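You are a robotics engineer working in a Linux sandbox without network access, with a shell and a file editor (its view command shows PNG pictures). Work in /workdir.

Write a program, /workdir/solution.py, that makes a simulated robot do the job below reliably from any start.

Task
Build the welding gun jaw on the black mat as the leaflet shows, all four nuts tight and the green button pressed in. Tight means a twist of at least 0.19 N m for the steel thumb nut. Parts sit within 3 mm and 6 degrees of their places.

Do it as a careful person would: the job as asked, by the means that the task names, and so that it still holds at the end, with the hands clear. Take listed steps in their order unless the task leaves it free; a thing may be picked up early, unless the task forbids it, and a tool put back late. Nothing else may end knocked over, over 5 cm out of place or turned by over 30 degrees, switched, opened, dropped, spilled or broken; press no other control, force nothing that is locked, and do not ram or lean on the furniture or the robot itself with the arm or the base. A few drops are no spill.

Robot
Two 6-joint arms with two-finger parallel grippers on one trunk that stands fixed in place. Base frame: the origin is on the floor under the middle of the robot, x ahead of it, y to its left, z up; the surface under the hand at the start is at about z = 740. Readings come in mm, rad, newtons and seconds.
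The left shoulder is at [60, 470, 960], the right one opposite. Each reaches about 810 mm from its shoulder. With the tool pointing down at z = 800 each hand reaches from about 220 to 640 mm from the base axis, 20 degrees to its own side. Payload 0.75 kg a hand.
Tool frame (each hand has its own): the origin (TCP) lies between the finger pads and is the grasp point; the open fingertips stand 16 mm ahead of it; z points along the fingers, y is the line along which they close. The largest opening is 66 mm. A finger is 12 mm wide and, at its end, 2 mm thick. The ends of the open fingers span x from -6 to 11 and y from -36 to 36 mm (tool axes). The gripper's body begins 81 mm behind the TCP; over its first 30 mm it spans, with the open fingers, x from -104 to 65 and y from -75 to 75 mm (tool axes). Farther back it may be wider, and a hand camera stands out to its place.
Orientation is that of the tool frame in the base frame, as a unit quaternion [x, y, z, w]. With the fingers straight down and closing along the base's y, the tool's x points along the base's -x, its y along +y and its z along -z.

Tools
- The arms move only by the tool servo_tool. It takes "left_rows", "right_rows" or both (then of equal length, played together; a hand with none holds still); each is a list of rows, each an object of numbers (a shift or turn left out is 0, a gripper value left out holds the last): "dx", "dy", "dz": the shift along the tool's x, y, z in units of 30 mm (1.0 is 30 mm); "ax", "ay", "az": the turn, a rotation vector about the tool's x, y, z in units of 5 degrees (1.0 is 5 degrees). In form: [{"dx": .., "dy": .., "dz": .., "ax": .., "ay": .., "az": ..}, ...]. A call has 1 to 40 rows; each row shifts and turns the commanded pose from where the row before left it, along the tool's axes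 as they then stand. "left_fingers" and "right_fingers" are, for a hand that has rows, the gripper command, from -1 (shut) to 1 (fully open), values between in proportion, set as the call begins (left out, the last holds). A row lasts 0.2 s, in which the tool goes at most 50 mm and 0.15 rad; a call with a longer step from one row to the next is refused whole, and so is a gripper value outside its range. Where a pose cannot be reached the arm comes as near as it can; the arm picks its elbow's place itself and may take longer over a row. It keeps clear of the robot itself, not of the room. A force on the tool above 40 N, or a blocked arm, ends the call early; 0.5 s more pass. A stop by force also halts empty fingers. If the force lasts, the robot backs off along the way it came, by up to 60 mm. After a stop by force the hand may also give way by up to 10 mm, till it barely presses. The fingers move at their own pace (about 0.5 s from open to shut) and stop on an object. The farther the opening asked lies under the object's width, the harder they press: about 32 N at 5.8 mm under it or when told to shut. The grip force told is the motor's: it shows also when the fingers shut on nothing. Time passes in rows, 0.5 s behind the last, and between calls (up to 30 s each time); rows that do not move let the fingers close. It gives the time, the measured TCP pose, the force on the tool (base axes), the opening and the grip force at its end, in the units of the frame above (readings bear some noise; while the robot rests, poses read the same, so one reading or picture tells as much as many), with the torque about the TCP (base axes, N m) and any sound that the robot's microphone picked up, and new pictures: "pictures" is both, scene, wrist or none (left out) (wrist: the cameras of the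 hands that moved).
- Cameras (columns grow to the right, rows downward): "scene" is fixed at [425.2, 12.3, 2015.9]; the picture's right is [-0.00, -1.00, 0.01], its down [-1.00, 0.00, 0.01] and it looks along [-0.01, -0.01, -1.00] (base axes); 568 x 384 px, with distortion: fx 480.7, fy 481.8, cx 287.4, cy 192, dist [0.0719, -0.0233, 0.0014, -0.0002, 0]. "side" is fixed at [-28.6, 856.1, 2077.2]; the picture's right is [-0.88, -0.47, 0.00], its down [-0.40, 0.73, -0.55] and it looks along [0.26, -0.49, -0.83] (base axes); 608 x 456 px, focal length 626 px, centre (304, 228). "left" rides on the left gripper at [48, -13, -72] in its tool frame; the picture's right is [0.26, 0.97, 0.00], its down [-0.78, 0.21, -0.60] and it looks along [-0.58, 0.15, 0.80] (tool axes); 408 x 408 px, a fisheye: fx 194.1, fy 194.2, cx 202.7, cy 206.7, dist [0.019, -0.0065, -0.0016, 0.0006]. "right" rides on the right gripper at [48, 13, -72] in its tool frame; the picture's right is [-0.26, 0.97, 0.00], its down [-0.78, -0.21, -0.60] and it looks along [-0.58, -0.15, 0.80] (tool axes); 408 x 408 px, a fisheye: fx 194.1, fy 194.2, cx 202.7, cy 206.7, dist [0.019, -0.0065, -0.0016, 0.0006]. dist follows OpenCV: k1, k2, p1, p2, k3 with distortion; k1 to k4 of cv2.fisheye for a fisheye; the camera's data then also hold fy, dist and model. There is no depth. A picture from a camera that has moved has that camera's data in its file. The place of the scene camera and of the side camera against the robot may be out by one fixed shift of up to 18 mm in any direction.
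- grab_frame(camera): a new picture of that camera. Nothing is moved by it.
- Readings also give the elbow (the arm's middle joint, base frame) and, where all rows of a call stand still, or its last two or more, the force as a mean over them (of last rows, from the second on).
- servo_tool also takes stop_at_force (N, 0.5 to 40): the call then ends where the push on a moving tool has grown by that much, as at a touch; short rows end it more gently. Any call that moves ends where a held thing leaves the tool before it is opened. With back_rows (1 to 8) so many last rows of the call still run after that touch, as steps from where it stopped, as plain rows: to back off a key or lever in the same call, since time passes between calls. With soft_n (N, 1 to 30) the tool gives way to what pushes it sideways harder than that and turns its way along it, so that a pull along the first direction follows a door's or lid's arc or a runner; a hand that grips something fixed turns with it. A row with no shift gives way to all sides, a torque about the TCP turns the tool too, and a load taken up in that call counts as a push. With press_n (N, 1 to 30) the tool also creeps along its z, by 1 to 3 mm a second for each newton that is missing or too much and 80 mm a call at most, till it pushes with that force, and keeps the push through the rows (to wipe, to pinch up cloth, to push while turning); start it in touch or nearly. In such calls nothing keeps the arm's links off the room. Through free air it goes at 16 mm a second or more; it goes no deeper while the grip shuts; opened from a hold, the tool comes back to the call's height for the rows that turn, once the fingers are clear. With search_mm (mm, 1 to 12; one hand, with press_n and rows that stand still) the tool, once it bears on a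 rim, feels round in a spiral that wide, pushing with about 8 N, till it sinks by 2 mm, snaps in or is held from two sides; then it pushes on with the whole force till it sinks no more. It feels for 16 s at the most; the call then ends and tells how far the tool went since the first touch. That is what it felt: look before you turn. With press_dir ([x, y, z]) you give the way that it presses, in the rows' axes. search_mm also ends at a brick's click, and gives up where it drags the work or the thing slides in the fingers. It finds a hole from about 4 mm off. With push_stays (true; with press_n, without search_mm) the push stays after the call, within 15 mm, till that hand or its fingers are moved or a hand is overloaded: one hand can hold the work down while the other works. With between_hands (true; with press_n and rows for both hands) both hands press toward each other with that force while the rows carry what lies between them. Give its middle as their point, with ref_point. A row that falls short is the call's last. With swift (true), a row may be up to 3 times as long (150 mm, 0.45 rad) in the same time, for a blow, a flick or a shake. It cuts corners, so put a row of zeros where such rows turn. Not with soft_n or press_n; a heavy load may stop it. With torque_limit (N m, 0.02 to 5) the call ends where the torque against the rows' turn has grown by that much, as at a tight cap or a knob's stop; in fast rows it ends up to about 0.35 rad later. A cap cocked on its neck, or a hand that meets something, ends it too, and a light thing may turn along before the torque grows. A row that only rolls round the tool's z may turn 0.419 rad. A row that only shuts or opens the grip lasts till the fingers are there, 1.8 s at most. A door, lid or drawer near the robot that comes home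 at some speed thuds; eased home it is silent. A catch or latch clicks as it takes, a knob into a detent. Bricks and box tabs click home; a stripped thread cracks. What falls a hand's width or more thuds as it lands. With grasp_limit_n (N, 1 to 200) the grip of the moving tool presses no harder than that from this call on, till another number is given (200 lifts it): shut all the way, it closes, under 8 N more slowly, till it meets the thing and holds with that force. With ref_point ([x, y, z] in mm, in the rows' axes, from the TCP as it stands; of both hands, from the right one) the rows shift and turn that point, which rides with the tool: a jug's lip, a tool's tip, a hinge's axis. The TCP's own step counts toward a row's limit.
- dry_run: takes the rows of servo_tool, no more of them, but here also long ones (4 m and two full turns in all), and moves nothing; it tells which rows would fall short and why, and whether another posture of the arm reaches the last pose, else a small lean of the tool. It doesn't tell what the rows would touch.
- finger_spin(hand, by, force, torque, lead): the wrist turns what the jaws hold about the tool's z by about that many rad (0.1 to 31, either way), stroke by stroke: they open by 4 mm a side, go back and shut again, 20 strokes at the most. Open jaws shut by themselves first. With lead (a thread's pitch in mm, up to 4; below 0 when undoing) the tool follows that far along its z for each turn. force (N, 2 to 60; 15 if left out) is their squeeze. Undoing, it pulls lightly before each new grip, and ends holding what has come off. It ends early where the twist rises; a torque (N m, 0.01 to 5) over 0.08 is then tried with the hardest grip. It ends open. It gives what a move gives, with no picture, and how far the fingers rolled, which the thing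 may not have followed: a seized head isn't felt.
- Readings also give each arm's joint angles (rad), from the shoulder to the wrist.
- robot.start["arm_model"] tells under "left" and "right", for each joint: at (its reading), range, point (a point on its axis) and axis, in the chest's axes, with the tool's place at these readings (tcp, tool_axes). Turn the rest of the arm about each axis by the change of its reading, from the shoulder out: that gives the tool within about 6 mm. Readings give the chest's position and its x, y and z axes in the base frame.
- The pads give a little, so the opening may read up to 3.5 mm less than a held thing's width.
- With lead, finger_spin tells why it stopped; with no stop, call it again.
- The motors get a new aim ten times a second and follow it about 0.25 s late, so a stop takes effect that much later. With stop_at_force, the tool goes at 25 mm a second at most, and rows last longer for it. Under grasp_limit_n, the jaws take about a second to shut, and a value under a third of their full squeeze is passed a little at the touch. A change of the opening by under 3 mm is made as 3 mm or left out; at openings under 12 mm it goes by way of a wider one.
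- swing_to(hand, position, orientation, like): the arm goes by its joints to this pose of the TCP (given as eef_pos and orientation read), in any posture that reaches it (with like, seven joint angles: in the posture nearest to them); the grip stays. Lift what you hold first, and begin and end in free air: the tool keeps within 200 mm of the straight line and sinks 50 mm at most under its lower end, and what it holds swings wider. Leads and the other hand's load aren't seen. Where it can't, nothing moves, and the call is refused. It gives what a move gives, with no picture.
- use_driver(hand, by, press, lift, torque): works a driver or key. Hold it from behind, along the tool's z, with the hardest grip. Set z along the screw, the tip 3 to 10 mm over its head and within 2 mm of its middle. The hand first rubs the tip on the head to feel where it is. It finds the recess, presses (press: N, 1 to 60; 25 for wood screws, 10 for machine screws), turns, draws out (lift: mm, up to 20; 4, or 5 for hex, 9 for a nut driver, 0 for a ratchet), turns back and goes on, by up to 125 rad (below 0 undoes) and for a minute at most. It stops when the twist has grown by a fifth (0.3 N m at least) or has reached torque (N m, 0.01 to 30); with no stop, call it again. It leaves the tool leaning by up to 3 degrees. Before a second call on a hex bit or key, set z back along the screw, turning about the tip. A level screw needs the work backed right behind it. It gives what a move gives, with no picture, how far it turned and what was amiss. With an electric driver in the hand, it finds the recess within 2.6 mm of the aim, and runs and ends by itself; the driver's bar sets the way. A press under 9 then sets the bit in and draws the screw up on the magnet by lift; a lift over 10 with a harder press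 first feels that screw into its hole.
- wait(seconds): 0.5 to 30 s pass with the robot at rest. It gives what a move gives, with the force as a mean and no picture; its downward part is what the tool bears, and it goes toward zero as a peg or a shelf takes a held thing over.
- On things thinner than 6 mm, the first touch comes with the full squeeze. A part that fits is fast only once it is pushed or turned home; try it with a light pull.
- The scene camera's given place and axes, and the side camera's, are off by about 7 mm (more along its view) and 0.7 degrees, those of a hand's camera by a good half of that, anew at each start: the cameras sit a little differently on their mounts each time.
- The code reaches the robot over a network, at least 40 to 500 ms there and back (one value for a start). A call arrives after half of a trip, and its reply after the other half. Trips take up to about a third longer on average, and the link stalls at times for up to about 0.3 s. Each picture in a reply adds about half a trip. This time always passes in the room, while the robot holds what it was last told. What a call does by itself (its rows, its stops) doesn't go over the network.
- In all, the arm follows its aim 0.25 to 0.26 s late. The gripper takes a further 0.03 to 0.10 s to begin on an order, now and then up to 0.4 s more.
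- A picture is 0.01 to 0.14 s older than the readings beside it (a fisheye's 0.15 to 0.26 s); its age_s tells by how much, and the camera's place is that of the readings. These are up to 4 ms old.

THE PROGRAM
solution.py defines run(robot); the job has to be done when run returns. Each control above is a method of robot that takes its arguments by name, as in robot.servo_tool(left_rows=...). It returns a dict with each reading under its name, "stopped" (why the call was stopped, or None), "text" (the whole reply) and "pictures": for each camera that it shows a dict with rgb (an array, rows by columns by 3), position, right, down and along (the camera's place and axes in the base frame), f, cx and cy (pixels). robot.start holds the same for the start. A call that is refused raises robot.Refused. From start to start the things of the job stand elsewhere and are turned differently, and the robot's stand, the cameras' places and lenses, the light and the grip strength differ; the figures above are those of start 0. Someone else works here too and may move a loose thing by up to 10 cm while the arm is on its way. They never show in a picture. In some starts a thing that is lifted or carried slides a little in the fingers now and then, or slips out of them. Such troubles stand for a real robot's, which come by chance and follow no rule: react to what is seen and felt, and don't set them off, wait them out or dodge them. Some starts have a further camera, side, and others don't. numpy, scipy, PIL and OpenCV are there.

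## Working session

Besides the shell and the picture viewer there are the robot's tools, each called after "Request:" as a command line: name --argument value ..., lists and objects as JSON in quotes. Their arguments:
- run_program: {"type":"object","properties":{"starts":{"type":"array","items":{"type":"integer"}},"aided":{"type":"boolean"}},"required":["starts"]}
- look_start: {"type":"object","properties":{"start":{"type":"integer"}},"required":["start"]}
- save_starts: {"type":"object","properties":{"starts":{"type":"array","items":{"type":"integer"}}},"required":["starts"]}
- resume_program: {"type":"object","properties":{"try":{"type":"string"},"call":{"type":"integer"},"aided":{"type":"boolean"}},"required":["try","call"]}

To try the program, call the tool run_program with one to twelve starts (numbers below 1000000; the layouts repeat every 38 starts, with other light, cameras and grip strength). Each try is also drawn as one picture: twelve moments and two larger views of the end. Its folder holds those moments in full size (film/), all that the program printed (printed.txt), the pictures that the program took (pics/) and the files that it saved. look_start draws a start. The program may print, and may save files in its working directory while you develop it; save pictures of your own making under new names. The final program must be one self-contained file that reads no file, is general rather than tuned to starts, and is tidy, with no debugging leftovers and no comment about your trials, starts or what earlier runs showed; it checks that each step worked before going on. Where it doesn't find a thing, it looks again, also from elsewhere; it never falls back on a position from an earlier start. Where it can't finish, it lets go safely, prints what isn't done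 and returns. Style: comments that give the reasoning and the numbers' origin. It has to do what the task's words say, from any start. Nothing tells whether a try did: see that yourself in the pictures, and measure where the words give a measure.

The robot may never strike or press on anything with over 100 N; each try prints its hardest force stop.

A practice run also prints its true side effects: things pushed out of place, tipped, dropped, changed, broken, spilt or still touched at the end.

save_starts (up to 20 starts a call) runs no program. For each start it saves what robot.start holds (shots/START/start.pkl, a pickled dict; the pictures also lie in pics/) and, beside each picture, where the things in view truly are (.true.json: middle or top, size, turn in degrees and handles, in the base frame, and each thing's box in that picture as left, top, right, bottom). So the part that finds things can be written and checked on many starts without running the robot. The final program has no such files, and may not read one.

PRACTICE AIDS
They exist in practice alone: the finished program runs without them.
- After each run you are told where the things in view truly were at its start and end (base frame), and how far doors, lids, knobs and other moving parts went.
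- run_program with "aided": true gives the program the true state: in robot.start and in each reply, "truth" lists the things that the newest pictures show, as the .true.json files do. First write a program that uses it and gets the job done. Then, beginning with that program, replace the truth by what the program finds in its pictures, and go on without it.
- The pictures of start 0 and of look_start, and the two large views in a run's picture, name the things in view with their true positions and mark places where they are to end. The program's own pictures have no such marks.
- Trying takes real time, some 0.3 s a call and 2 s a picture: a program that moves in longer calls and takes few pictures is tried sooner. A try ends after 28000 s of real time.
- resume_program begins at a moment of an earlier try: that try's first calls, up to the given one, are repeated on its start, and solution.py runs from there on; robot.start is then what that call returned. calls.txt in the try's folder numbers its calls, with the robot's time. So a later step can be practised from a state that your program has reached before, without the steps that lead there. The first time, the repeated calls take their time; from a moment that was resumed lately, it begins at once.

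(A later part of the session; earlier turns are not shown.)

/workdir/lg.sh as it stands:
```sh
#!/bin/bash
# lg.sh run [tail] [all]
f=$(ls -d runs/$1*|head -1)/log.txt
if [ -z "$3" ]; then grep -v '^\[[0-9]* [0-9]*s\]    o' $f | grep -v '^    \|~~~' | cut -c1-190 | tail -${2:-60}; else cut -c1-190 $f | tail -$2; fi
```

```bash
cd /workdir; ls; wc -l src/*; ls runs | tail -5; ./lg.sh 032 150 all
```

```text
aid.py
built.py
bundle.pkl
bundle.py
bundle2.pkl
ck.py
dev.py
dv.py
exp_base.py
fing.pkl
fing.py
fing2.pkl
kin.py
lg.sh
mk.py
mo.py
models_dev.py
pics
runs
shots
solution.py
src
start0
t1.py
t10.py
t11.py
t12.py
t13.py
t14.py
t15.py
t16.py
t17.py
t18.py
t19.py
t2.py
t20.py
t21.py
t22.py
t23.py
t24.py
t25.py
t26.py
t27.py
t28.py
t29.py
t3.py
t4.py
t5.py
t6.py
t7.py
t8.py
t9.py
tab.py
v
vis.py
x1.py
x2.py
x3.py
x4.py
x5.py
x6.py
x7.py
x8.py
xl.py
   265 src/a_geometry.py
   155 src/b_camera.py
   114 src/c_parts.py
   223 src/d_belief.py
   278 src/e_arm.py
   122 src/f_eyes.py
   489 src/g_finder.py
   241 src/h_planner.py
   212 src/i_hands.py
   327 src/j_build.py
  2426 total
028_start1
029_start1
030_start1
031_start1
032_start1
[336 1062s]    made 322 False M0.03 F[ 2.7 -4.1  2.9] w23.4
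[338 1074s]    o16 l 0.88 s1.0 n6 F[-3.3   3.43  0.41] w36.4 z817 cpu0.0
[338 1074s]     TRUE ([405.0, 71.0, 804.0], 135.0, 0)
[338 1074s]    foot 54.3 miss [ 0.8 -3.2 -0.6] base [403.4  74.3] -89.9
[340 1087s]    made 322 False M0.05 F[ 1.7 -0.5  4.9] w23.4
[342 1098s]    o17 l 0.86 s1.1 n6 F[-1.64  1.4  -1.43] w36.4 z818 cpu0.0
[342 1098s]     TRUE ([405.0, 71.0, 803.0], 167.0, 0)
[342 1098s]    foot 53.2 miss [0.3 0.1 1.4] base [403.5  74.2] -89.9
[343 1109s]    REPLY servo_tool stopped in row 36 (left hand): the torque grew by the amount asked; the commanded pose is now the measured one stopped in row 36 (left hand): the torque grew 
[343 1109s]    made 232 True M-0.12 F[ 1.  -0.8  2.3] w23.8
[345 1115s]    o18 l 0.78 s1.3 n6 F[ 1.7  -1.64  1.05] w35.8 z815 cpu0.1
[345 1115s]     TRUE ([405.0, 71.0, 802.0], -68.0, 0)
[347 1117s]    foot 52.5 miss [ 0.8 -0.3 -1.6] base [403.3  74.5] -89.7
[348 1122s]    made 75 False M0.08 F[ 2.  -2.  -0.5] w23.9
[349 1127s]    o19 l 0.78 s0.7 n6 F[-0.66  1.14 -1.26] w35.9 z816 cpu0.1
[349 1127s]     TRUE ([405.0, 71.0, 802.0], -87.0, 0)
[349 1127s]    foot 52.3 miss [-1.6 -0.7  0.1] base [403.2  74.6] -89.8
[350 1131s]    made 75 False M0.11 F[ 2.  -1.9  0.1] w23.9
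[351 1135s]    o20 l 0.74 s1.0 n7 F[-0.3   0.01  1.21] w35.9 z813 cpu0.0
[351 1135s]     TRUE ([405.0, 71.0, 802.0], -91.0, 0)
[352 1137s]    foot 52.4 miss [-0.4  1.4 -2.6] base [402.9  74.2] -89.7
[353 1140s]    made 75 False M0.22 F[ 0.6 -0.7  0. ] w23.9
[354 1145s]    o21 l 0.77 s0.8 n6 F[ 2.8  -3.27 -1.84] w35.9 z820 cpu0.1
[354 1145s]     TRUE ([405.0, 71.0, 802.0], -93.0, 0)
[355 1146s]    foot 52.6 miss [ 0.1 -0.4  0.2] base [402.8  74.4] -89.7
[356 1150s]    made 75 False M0.22 F[ 2.3 -1.2  0. ] w23.9
[357 1152s] CHECKPOINT tight
[357 1152s] SEAT thumb nut
[358 1158s]    o22 l 0.87 s0.9 n1 F[ 3.33 -1.42 -2.47] w65.9 z808 cpu0.0
[359 1162s]    o23 l 0.81 s0.9 n1 F[-1.43  1.09 -0.5 ] w65.9 z809 cpu0.0
[359 1162s]   confirm True [313. 355. 748.] [('nut', 111, 0.79, 1), ('nut', 64, 0.46, 180), ('nut', 57, 0.54, 80)] cpu0.3
[359 1162s]   plan left cost 1.19 tilt 6 q6 -7 open 40 rise 0.0  -> GOAL [403. -21. 802.] tilt 8 q6 152 open 40 rise 0.0  cpu0.1
[360 1165s]    o24 l 0.79 s0.5 n1 F[-3.56  1.31  0.78] w39.8 z795 cpu0.0
[361 1167s]    o25 l 0.72 s0.8 n2 F[0.63 0.12 1.98] w39.8 z763 cpu0.0
[363 1170s]   hold w23.8 mid [ 4.24  0.   15.22]
[364 1171s]    o26 l 0.68 s0.9 n3 F[-0.21 -0.07 -3.62] w23.8 z797 cpu0.0
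[364 1171s]   plan left cost 1.14  -> GOAL [403. -21. 802.] tilt 7 q6 153 open 41 rise 0.0  cpu0.0
[366 1184s]    o27 l 0.86 s1.2 n5 F[-0.89  1.89  0.62] w23.8 z842 cpu0.0
[366 1184s]      gate 63.0 h 77.8 miss [-3.65  2.36  0.12  0.57  0.63]
[367 1185s]    o28 l 0.84 s0.9 n5 F[ 1.13 -1.5   1.77] w23.8 z830 cpu0.0
[367 1185s]      gate 63.0 h 65.6 miss [-1.56  1.58  0.11  0.39  0.23]
[368 1187s]    o29 l 0.88 s2.3 n5 F[-1.19  2.64  6.63] w23.6 z824 cpu0.0
[368 1187s]      gate 63.0 h 59.6 miss [-0.24  0.23  0.26  0.37  0.06]
[370 1191s]    o30 l 0.87 s1.5 n5 F[-0.37  0.87 -2.71] w40.6 z841 cpu0.0
[370 1191s]   RESULT [-0.17  0.14  0.61] tilt 0.2 base [402.8   74.46] -89.6
[370 1191s]     TRUE steel thumb nut [ 3.5  2.2 59.3] yaw -94.0 tilt 0 foot/top [51.7 67.7]
[370 1191s]     TRUE steel thumb nut [98.5  0.6 66.3] yaw -130.0 tilt 0 foot/top [58.7 74.7]
[370 1191s] CHECKPOINT on
[370 1191s]   stroke right lean 1 arc 322.5 cpu0.3
[375 1216s]    o31 r 0.74 s1.3 n7 F[-5.79 -7.45 -0.15] w35.8 z858 cpu0.0
[375 1216s]     TRUE ([404.0, -24.0, 809.0], -130.0, 0)
[376 1218s]    o32 r 0.80 s1.2 n7 F[1.09 1.3  1.49] w35.8 z824 cpu0.0
[376 1218s]     TRUE ([404.0, -24.0, 809.0], -130.0, 0)
[376 1218s]    foot 59.7 miss [-0.2  0.8  1.1] base [402.9  74.2] -89.7
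[378 1231s]    made 322 False M0.07 F[4.4 7.2 1.9] w23.4
[380 1242s]    o33 r 0.80 s1.1 n7 F[2.58 4.05 0.71] w36.4 z821 cpu0.0
[380 1242s]     TRUE ([404.0, -24.0, 808.0], -91.0, 0)
[380 1242s]    foot 58.6 miss [ 0.5 -0.  -1.3] base [403.1  73.8] -89.6
[382 1257s]    made 322 False M0.05 F[5.9 8.  8. ] w23.5
[384 1268s]    o34 r 0.76 s2.0 n6 F[1.69 1.86 0.61] w35.5 z819 cpu0.0
[384 1268s]     TRUE ([404.0, -25.0, 807.0], -57.0, 0)
[384 1268s]    foot 57.6 miss [-0.5 -0.9 -2. ] base [403.  73.] -89.6
[386 1284s]    made 322 False M0.02 F[5.3 6.1 6.2] w23.9
[388 1296s]    o35 r 0.78 s2.1 n7 F[0.25 0.62 0.77] w35.9 z822 cpu0.0
[388 1296s]     TRUE ([404.0, -25.0, 806.0], -19.0, 0)
[388 1296s]    foot 56.4 miss [-1.6  1.4  1.7] base [402.7  72.6] -89.5
[390 1312s]    made 322 False M0.06 F[7.1 7.7 4.3] w23.4
[392 1323s]    o36 r 0.83 s1.4 n6 F[ 3.43  4.02 -1.58] w36.4 z820 cpu0.0
[392 1323s]     TRUE ([404.0, -25.0, 805.0], 29.0, 0)
[393 1324s]    foot 55.5 miss [ 1.7 -0.5  0.3] base [402.4  72.3] -89.3
[395 1339s]    made 322 False M0.1 F[3.5 3.7 2.9] w23.4
[397 1350s]    o37 r 0.79 s1.1 n7 F[ 0.16 -0.04 -0.8 ] w36.4 z821 cpu0.0
[397 1350s]     TRUE ([404.0, -26.0, 804.0], 63.0, 0)
[398 1352s]    foot 54.3 miss [ 0.3 -0.  -0.4] base [402.3  71.9] -89.2
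[400 1367s]    made 322 False M0.04 F[-4.9 -6.2 -0.5] w23.8
[402 1378s]    o38 r 0.82 s4.3 n5 F[ 0.   -0.23 -1.86] w35.8 z821 cpu0.0
[402 1378s]     TRUE ([403.0, -28.0, 803.0], 99.0, 0)
[403 1380s]    foot 53.1 miss [-1.1 -1.5 -2.9] base [400.3  70.1] -88.4
[405 1391s]    REPLY servo_tool stopped in row 3 (right hand): the torque grew by the amount asked; the commanded pose is now the measured one stopped in row 3 (right hand): the torque grew 
[405 1391s]    made 278 True M-0.12 F[-1.4 -1.1 -0.2] w23.4
[407 1398s]    o39 r 0.78 s4.4 n6 F[-4.23 -5.45  0.42] w36.4 z815 cpu0.1
[407 1398s]     TRUE ([402.0, -31.0, 802.0], -163.0, 0)
[410 1402s]    foot 52.4 miss [1.2 1.4 1. ] base [397.3  68.1] -87.7
[411 1407s]    made 75 False M0.08 F[ 5.7  6.  -0.8] w23.5
[412 1411s]    o40 r 0.84 s1.9 n6 F[-0.8  -1.06  1.02] w35.5 z816 cpu0.1
[412 1411s]     TRUE ([402.0, -31.0, 802.0], 177.0, 0)
[412 1411s]    foot 52.7 miss [ 1.5  3.1 -0.3] base [396.8  67.1] -87.4
[413 1415s]    made 75 False M0.08 F[0.8 0.2 3.1] w23.8
[414 1419s]    o41 r 0.83 s1.2 n6 F[-1.53 -1.88 -2.09] w35.8 z816 cpu0.1
[414 1419s]     TRUE ([403.0, -31.0, 802.0], 176.0, 0)
[414 1419s]    foot 52.9 miss [-0.4 -1.9 -0.1] base [396.9  66.5] -87.3
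[415 1424s]    made 75 False M0.18 F[-5.4 -1.2  0.9] w23.4
[416 1428s]    o42 r 0.81 s1.7 n6 F[-0.37 -0.58  1.16] w36.4 z816 cpu0.1
[416 1428s]     TRUE ([403.0, -30.0, 802.0], 171.0, 0)
[416 1428s]    foot 52.9 miss [ 3.2 -1.  -0. ] base [397.7  67.2] -87.8
[417 1433s]    made 75 False M0.31 F[-9.8 -7.7  5.2] w23.8
[418 1435s] CHECKPOINT tight
[418 1435s] SEAT thumb nut
[421 1446s]    o43 l 0.80 s1.0 n1 F[-5.09  0.06  0.96] w65.6 z810 cpu0.0
[422 1449s]    o44 l 0.77 s1.3 n1 F[0.29 0.37 1.48] w65.6 z806 cpu0.0
[422 1449s]   confirm True [546. 410. 748.] [('nut', 109, 0.73, 1), ('nut', 67, 0.44, 179), ('nut', 64, 0.54, 80)] cpu0.3
[422 1449s]   plan left cost 1.57 tilt 22 q6 98 open 40 rise 0.0  -> GOAL [452. -51. 802.] tilt 23 q6 7 open 40 rise 0.0  cpu0.1
[423 1455s]    o45 l 0.65 s0.6 n1 F[-2.45 -0.15  1.53] w40.6 z792 cpu0.0
[423 1455s]    track thumb nut 0.69
[424 1457s]    o46 l 0.77 s1.2 n2 F[-4.74 -0.26  1.62] w40.6 z763 cpu0.0
[425 1458s]   hold w23.6 mid [ 4.35 -0.02 12.81]
[426 1460s]    o47 l 0.67 s1.0 n1 F[ 0.56 -0.05 -2.65] w23.6 z795 cpu0.0
[426 1460s]   plan left cost 1.48  -> GOAL [452. -51. 802.] tilt 24 q6 6 open 41 rise 0.0  cpu0.0
[427 1467s]    o48 l 0.81 s2.7 n5 F[ 1.46 -1.66  1.46] w23.6 z841 cpu0.0
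[427 1467s]      gate 63.0 h 76.9 miss [ 0.72 -5.2  -0.49 -0.24  0.1 ]
[428 1469s]    track thumb nut 0.69
[428 1469s]    o49 l 0.81 s1.4 n4 F[-5.5   6.32  0.97] w23.6 z824 cpu0.0
[428 1469s]      gate 63.0 h 59.4 miss [-0.65 -2.15  0.87 -0.73 -0.05]
[429 1471s]    o50 l 0.82 s1.6 n4 F[-6.57  8.16  2.01] w23.6 z824 cpu0.0
[429 1471s]      gate 63.0 h 59.0 miss [ 1.74 -0.96 -0.06 -0.57 -0.02]
[431 1474s]    o51 l 0.80 s1.2 n4 F[-0.74  0.78 -2.98] w40.6 z843 cpu0.0
[431 1474s]    track thumb nut 0.00
[431 1474s]   RESULT [0. 0. 0.] tilt 0.0 base [399.21  68.77] -88.0
[431 1474s]     TRUE steel thumb nut [ 2.9  1.7 59.4] yaw -90.0 tilt 0 foot/top [51.7 67.7]
[431 1474s]     TRUE steel thumb nut [129.2  37.2  58.3] yaw 122.0 tilt 90 foot/top [43.7 74.7]
[431 1474s]     TRUE steel thumb nut [97.9  0.3 59.3] yaw 167.0 tilt 0 foot/top [51.7 67.7]
[431 1474s] CHECKPOINT on
[431 1474s]   stroke right lean 15 arc 142.49999999999997 cpu0.2
[434 1488s]    o52 r 0.78 s1.8 n6 F[-8.52 -7.22 -0.62] w35.8 z860 cpu0.1
[434 1488s]    track thumb nut 0.00
[434 1488s]     TRUE ([441.0, -59.0, 801.0], 122.0, 90)
[435 1490s]    o53 r 0.80 s1.5 n5 F[ 4.43  2.1  11.2 ] w36.5 z828 cpu0.1
[435 1490s]    track thumb nut 0.00
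[435 1490s]     TRUE ([441.0, -59.0, 801.0], 123.0, 90)
[436 1491s]    o54 r 0.79 s0.9 n6 F[ 6.13  3.   14.56] w36.2 z828 cpu0.1
[436 1491s]    track thumb nut 0.00
[436 1491s]     TRUE ([441.0, -59.0, 801.0], 123.0, 90)
[436 1491s] Traceback (most recent call last):
  File "solution.py", line 2515, in run
    try: main(robot)
         ~~~~^^^^^^^
  File "solution.py", line 2548, in main
    S=Screwing(B,seat);S.tighten(S.run_down());checkpoint(B,'tight')
                                 ~~~~~~~~~~^^
  File "solution.py", line 2315, in run_down
    self.take_up(made[::-1])
    ~~~~~~~~~~~~^^^^^^^^^^^^
  File "solution.py", line 2488, in g
    t=time.process_time();r=f(self,*a,**k)
                            ~^^^^^^^^^^^^^
  File "solution.py", line 2296, in take_up
    raise Trouble("the nut has come off its stud")
<run_path>.Trouble: the nut has come off its stud

[436 1491s] CHECKPOINT fail
```

```bash
cd /workdir; cat src/j_build.py
```

```text
# ----------------------------------------------------------------------------------------------
# Building: the leaflet's steps, and fitting a held part over its studs
# ----------------------------------------------------------------------------------------------
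class Seat:
    """A part's place in the base plate's frame. gates: the heights at which a close fit begins on the way
    down. drop: how far the part may slide by itself, if the gripper has no room. tips: how it is
    expected to tip until the handle plate holds it down. on: the tipping seat that it lies on."""

    def __init__(self, kind, xy, z, gates, drop=0, tips=None, on=None, home=None):
        self.kind, self.T, self.gates, self.drop, self.tips, self.on, self.home = kind, flat_pose(*xy, z), gates, drop, tips, on, home
        self.thing = None

    @property
    def tipped(self):
        if self.on:
            return self.on.thing.local @ inverse(self.on.T)
        return np.eye(4) if self.tips is None else self.tips

    @property
    def steady(self):
        return self.on is None and self.tips is None and self.kind not in (CYLINDER, PIN)


def tipping(edge, towards, degrees):
    """The motion of something that tips over an edge of what it lies on."""
    return pose(edge, rot(unit(np.cross(Z, towards)) * degrees * DEG)) @ pose(-np.array(edge))


def leaflet_steps():
    A, B, P, C = STUDS.values()
    between = np.add(A, B) / 2
    sleeves = 38.0  # the tops of the bush and the sleeves, 30 mm on the plate's 8
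    # Both arms are heavier at their tubes, and tip as far as their holes' play or the mat lets them.
    straight = Seat(STRAIGHT, A, 14, [sleeves], 1, tipping((112.5, 0, 14), X, 4))
    hooked = Seat(HOOKED, P, 14, [sleeves], 1, tipping((142, 59, 14), (0.92, 0.38, 0), 6.5))
    return [Seat(BUSH, P, 8, [STUD_TOP], 25), Seat(SLEEVE, A, 8, [STUD_TOP], 25), Seat(SLEEVE, B, 8, [STUD_TOP], 25),
            Seat(WHITE_WASHER, P, 8, [sleeves], 12), Seat(STRIP, between, 8, [sleeves], 5), straight, hooked,
            Seat(WHITE_WASHER, P, 32, [sleeves], 2, on=hooked), Seat(STRIP, between, 32, [sleeves], 2, on=straight),
            Seat(CYLINDER, C, 8, [STUD_TOP], 1), Seat(SPACER, C, 20, [STUD_TOP], 25), Seat(PIN, LEVER_HOLE, 14, [28, 20], 2),
            Seat(TOP, A, 38, [STUD_TOP], 1), Seat(BROWN_WASHER, A, 46, [STUD_TOP], 8), Seat(BROWN_WASHER, B, 46, [STUD_TOP], 8),
            *(Seat(NUT, stud, STUD_TOP - 3, [STUD_TOP + 1], 1, home=z) for stud, z in ((A, 51), (B, 51), (P, 46), (C, 46))),
            Seat(BUTTON, BUTTON_HOLE, 39, [46])]


class Fitting:
    """Brings a held part down to its seat."""

    def __init__(self, builder, arm, seat, end):
        self.builder, self.arm, self.seat, self.end, self.base, self.thing = builder, arm, seat, end, builder.base, arm.held
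        self.twin = inverse(builder.seat_stop(seat).T) @ end["part"]  # which of its look-alikes the part is held as
        self.gate = seat.gates[0]
        self.grip = self.thing.local

    @property
    def place(self):
        """Where the part belongs, in the base plate's frame. The rod's eye and the pin go where the lever truly is."""
        T, scene = self.seat.T, self.builder.scene
        lever = lambda: apply(scene.one(HOOKED).local, (0, 50, 6))
        if self.seat.kind is CYLINDER:
            T = T @ flat_pose(0, 0, 0, azimuth(lever() - T[:3, 3]))
        if self.seat.kind is PIN:
            T = flat_pose(*(lever() if self.gate < 25 else apply(scene.one(CYLINDER).local, (125, 0, 20)))[:2], T[2, 3])
        return T @ self.twin

    @property
    def miss(self):
        return gap(self.place, inverse(self.base.T) @ self.thing.T)

    @property
    def height(self):
        """Of the part's lowest face, at the hole that is nearest to the fingers."""
        return self.seat.T[2, 3] + (apply(inverse(self.base.T) @ self.thing.T, self.key) - apply(self.place, self.key))[2]

    @property
    def key(self):
        return np.array({STRAIGHT: (95, 0, 0), TOP: (55, 45, 0)}.get(self.seat.kind, (0, 0, 0)), float)

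    def target(self, height, aside=(0, 0), turn=0):
        """The tool's pose for the part at this height. If a touch has tilted it in the pads, the tool doesn't follow."""
        wanted = self.base.T @ shifted(self.place, np.r_[aside, height - self.seat.T[2, 3]]) @ flat_pose(0, 0, 0, turn)
        tool = wanted @ inverse(self.grip)
        tool = nudged(tool, gap(tool @ self.thing.local, wanted) * (0, 0, 0, 0, 0, not self.seat.kind.profile))
        return shifted(tool, apply(wanted, self.key) - apply(tool @ self.thing.local, self.key))

    def look(self, touched=True):
        arm, thing, scene = self.arm, self.thing, self.builder.scene
        thing.loosen(about_middle(thing.kind, thing.local, thing.wobble(0.3, 0.7)))
        if touched:
            self.base.loosen(Builder.JOSTLED)
        view = self.builder.look(arm)
        for kind in {CYLINDER: (HOOKED,), PIN: (HOOKED, CYLINDER)}.get(thing.kind, ()):
            scene.one(kind).loosen(spread(0.2, (0.3, 0.3, 0.3 + 0.5 * touched)))
            self.builder.track(scene.one(kind), [view])
        scene.drop_views()
        if not touched:
            self.grip = thing.local

    def go(self, *heights, step=20.0, pace=8, touched=True):
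        self.arm.follow(self.arm.line(*map(self.target, heights), step=step), pace, picture=True, free=not touched)
        self.look(touched)

    def wobble(self, height):
        """Rubs the part round on the rim in a spiral, turning it a little to and fro, so that it drops in."""
        turns = np.arange(14) * np.pi / 4
        circle = np.minimum(1 + turns / 2, 3)[:, None] * np.c_[np.cos(turns), np.sin(turns)]
        twists = np.sin(1.5 * turns) * (0.8 * DEG if self.seat.kind in (STRIP, STRAIGHT, TOP) else 0)
        poses = [self.target(height, aside, twist) for aside, twist in zip(circle, twists)] + [self.target(height)]
        self.arm.follow([self.arm.tool.readings_for(T) for T in poses], picture=True, free=False)
        self.look()

    def approach(self):
        self.builder.travel(self.arm, self.target(self.gate + 4), picture=True)
        self.look(False)
        if self.gate < STUD_TOP and self.seat.kind not in (PIN, BUTTON):
            self.go(STUD_TOP + 5, pace=12, touched=False)

    def enter(self, gate):
        """Gets the part past the rim at a gate."""
        self.gate = gate
        for attempt in range(8):
            self.go(*(gate + above for above in ((9, 3) if gate == self.seat.gates[0] else (2,))), touched=gate != self.seat.gates[0])
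            depth = 8 if self.seat.on else 6  # the arm pushes with about 1.5 N for each mm that it falls short
            self.go(gate - depth, step=2, pace=3)
            if self.height > gate - 2.2:
                self.wobble(gate - depth + 1)
            if self.height <= gate - 2.2:
                return
        raise Trouble(f"the {self.seat.kind.name} does not go on")

    def lower(self):
        goal = self.seat.T[2, 3] + self.end["rise"]
        for attempt in range(4):
            if self.height < goal + 1.5:
                return
            self.wobble(max(self.height - 5, goal - 2)) if attempt % 2 else self.go(goal - 1, step=5, pace=6)


class Screwing:
    """Runs a nut down its stud and tightens it, stroke by stroke.

    Where the arm cannot stand upright over the stud, the leaning hand swings round it on a cone.
    """
    PITCH, HEAD, OPENING = 1.25, 10.0, 36.0  # an M8 thread; the middle of the nut's head; 6 mm clear on each side
    STEP = 7.5 * DEG
    TIGHT = 0.19

    def __init__(self, builder, seat):
        self.builder, self.seat, self.nut, self.base = builder, seat, seat.thing, builder.base
        self.arm, self.grip, self.turns = self.longest_stroke()

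    @property
    def foot(self):
        return self.nut.local[2, 3]

    def tool(self, turn, foot, grip=None):
        return self.base.T @ flat_pose(*self.seat.T[:2, 3], foot, turn) @ (self.grip if grip is None else grip)

    def longest_stroke(self):
        """The arm, the grip and the run of clockwise turns that have both reach and room all the way down."""
        ground = Ground([thing for thing in self.builder.scene.things if thing is not self.nut])
        turns, best = -self.STEP * np.arange(96), (0,)
        # The first lean puts the wrist right over the stud. The tips stay 3 mm above the washer.
        for lean in (-PAD_X / (HAND + 11), *np.radians(np.r_[10:46:5, -10:-46:-5])):
            grip = pose(self.HEAD * Z, rot(Y * lean) @ DOWN) @ pose((-PAD_X, 0, 7 - TIP_Z))
            poses = np.array([[self.tool(turn, foot, grip) for turn in turns[:48]] for foot in (self.seat.home, STUD_TOP + 10)])
            for arm in self.builder.arms:
                slack, run = arm.tool.slack(poses).min(0), 0
                able = [s > 2 * DEG and ground.wants(arm, T, (24, self.OPENING))[1].max() < 1 for s, T in zip(slack, poses[0])]
                for k, ok in enumerate(able + able):
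                    run = min(run + 1, 44) * ok
                    worth = (run - 1) * (1 - abs(lean)) * (1 + 0.02 * (arm is self.builder.busy))
                    if worth > best[0]:
                        best = (worth, arm, grip, turns[k + 1 - run:k + 1])
        if not best[0] or len(best[3]) < 5:
            raise Trouble("no hand can turn the nut")
        return best[1:]

    def look(self):
        self.base.loosen(Builder.JOSTLED)
        self.nut.loosen(spread((0.05, 0.05, 0.7), (0.2, 0.2, 0)))
        seen = self.builder.track(self.nut, [self.builder.look(self.arm, self.nut)])
        self.builder.scene.drop_views()
        return seen

    def readings(self, turns, sink=0.0):
        """The joints' way through these turns, from where the shoulder and the elbow now are."""
        move = self.arm.by_wrist(self.tool(turns[0], self.foot), apply(self.base.T, (*self.seat.T[:2, 3], self.foot + self.HEAD)))
        return [self.arm.tool.readings_for(move @ self.tool(turn, self.foot - sink * (turns[0] - turn) / (2 * np.pi))) for turn in turns]

    def take_up(self, back):
        """Opens, goes back through some turns, and makes sure of the height."""
        arm = self.arm
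        arm.follow([arm.q] * 3 + [arm.tool.readings_for(self.tool(turn, self.foot)) for turn in back], opening=self.OPENING, picture=True)
        if not self.look() and not self.look():
            raise Trouble("the nut has come off its stud")
        for _ in range(3):
            miss = gap(self.tool(back[-1], self.foot), arm.T)[:3]
            if -2 - min(self.foot - self.seat.home, 1) < miss[2] < 2 and norm(miss[:2]) < 4:
                break
            arm.follow(arm.line(self.tool(back[-1], self.foot)), 8)

    def stroke(self, turns, limit):
        """Shuts and turns until the twist has grown by limit. Gives the turns made, and whether it did."""
        path = self.readings(turns, self.PITCH)
        stopped = self.arm.follow(path[:1] * 3 + path, free=False, opening=0, torque_limit=limit)["stopped"]
        made = turns[:1 + np.argmin([norm(q - self.arm.q) for q in path])]
        return made, bool(stopped)

    def run_down(self):
        self.builder.travel(self.arm, self.tool(self.turns[0], self.foot), opening=self.OPENING, picture=True)
        self.look()
        made = self.turns[:1]
        for _ in range(int(14 * 2 * np.pi / (self.turns[0] - self.turns[-1]))):
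            self.take_up(made[::-1])
            made, stopped = self.stroke(self.turns, 0.1)
            if stopped and self.foot < self.seat.home + 3:
                return made
            self.nut.local = shifted(self.nut.local, Z * (made[-1] - made[0]) / (2 * np.pi) * self.PITCH)
        raise Trouble("the nut does not run down")

    def twist(self):
        return self.arm.reply[self.arm.side + "_wrist_torque"][2]

    def tighten(self, made):
        turns = self.turns[max(len(self.turns) // 2 - 5, 0):][:11]
        for _ in range(4):
            self.take_up(np.linspace(made[-1], turns[0], int(abs(made[-1] - turns[0]) / self.STEP) + 2))
            made, stopped = self.stroke(turns, 0.3)
        self.arm.follow([self.arm.q] * 3 + self.arm.line(shifted(self.arm.T, 25 * Z)), 15, opening=self.OPENING)


class Builder(Hands):
    JOSTLED = spread((0.8, 0.8, 0), (0, 0, 0.4))  # the base plate lies loose, and any touch may shift it

    def __init__(self, robot):
        super().__init__(robot)
        self.seats = leaflet_steps()

    @property
    def base(self):
        return self.scene.one(BASE)

    def survey(self):
        scene = self.scene
        for arm in self.arms:
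            arm.swing(arm.tool.solve(self.home(arm)))
        for arm in self.arms:
            for T in self.stations(arm):
                q = arm.tool.readings_for(T)
                arm.follow(np.linspace(arm.q, q, int(abs(q - arm.q).max() / 0.12) + 2)[1:], picture=True, opening=OPEN)
                scene.take(arm, arm.reply["pictures"].pop(arm.side))
            arm.swing(arm.tool.solve(self.home(arm)))
            views = [view for view in scene.views if view.arm is arm]
            arm.wood = wood_colour(views)
            scene.calibrate(views[:2])
        if not scene.find_furniture():
            raise Trouble("the base plate was not found")
        scene.find_small(Relief(scene.views))
        scene.drop_views()

    def seat_stop(self, seat):
        lift = (STUD_TOP if seat.kind not in (PIN, BUTTON) else seat.gates[0]) + 6 - seat.T[2, 3]
        raised = apply(seat.tipped, seat.T[:3, 3])[2] - seat.T[2, 3] + 1 if seat.on else 0
        return Stop(seat.kind, self.base.T @ shifted(seat.T, raised * Z), lift, seat.drop, 1.5)

    def carry(self, thing, seat=None):
        """Takes a part one leg towards its seat, or (with no seat) out of the way; a part that hinders this goes first.

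        Parts go by way of the bench where they have to be turned over or change hands.
        """
        self.examine(thing)
        planner = Planner(self.scene, self.arms, thing)
        goals = [self.seat_stop(seat)] if seat else planner.spots(thing.middle)
        riders = [] if thing.kind in SMALL else planner.riders(thing.T) + planner.riders(goals[0].T)
        if riders:
            return self.carry(riders[0])
        leg = planner.plan(goals)
        if seat and (not leg or leg["cost"] > 2.3):
            leg = planner.plan(goals, planner.spots((thing.middle + self.base.middle) / 2))
        if not leg:
            raise Trouble(f"there is no way to move the {thing.kind.name}")
        blockers = leg["start"]["blockers"] | leg["end"]["blockers"]
        if blockers and seat:
            return self.carry(min(blockers, key=lambda other: norm(other.middle - thing.middle)))
        arm, last = leg["arm"], seat and leg["stop"] is goals[0]
        self.grasp(thing, leg)
        arm.follow(arm.line(shifted(arm.T, 35 * Z)), 15, picture=True, free=False)
        self.glance(arm)
        grip = self.held_grip(arm)
        onward = planner.plan([self.seat_stop(seat) if last else leg["stop"]], (), grip, [arm])
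        if onward and last:
            return self.fit(arm, seat, onward["end"])
        onward = onward or planner.plan(planner.spots(thing.middle), (), grip, [arm])
        self.put_down(arm, onward["end"])

    def fill(self, seat):
        """Works at one step of the leaflet until it is done."""
        last_seen = {}
        for _ in range(12):
            try:
                spare = [thing for thing in self.scene.all(seat.kind) if not thing.built]
                nearest = min(spare, key=lambda thing: norm(thing.middle - self.base.middle), default=None)
                if last_seen:
                    self.search(*last_seen.popitem())
                else:
                    self.carry(nearest or self.search(seat.kind), seat)
            except Lost as lost:
                last_seen[lost.kind] = lost.place
            if seat.thing:
                return

    def fit(self, arm, seat, end):
        fitting = Fitting(self, arm, seat, end)
        fitting.approach()
        for gate in seat.gates:
            fitting.enter(gate)
        fitting.lower()
        place = seat.tipped @ fitting.place
        thing = self.let_go(arm, end["opening"], self.base)
        thing.reset(place, about_middle(thing.kind, place, thing.wobble((0.4, 0.4, 1.5), 1 if seat.steady else 1.5)), self.base)
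        self.base.loosen(4 * self.JOSTLED)
        arm.follow(arm.line(shifted(arm.T, 25 * Z)), 15, picture=True, free=False)
        self.track(thing, [self.look(arm, thing)])
        self.scene.drop_views()
        seat.thing, thing.built, thing.sure = thing, True, seat.steady
```

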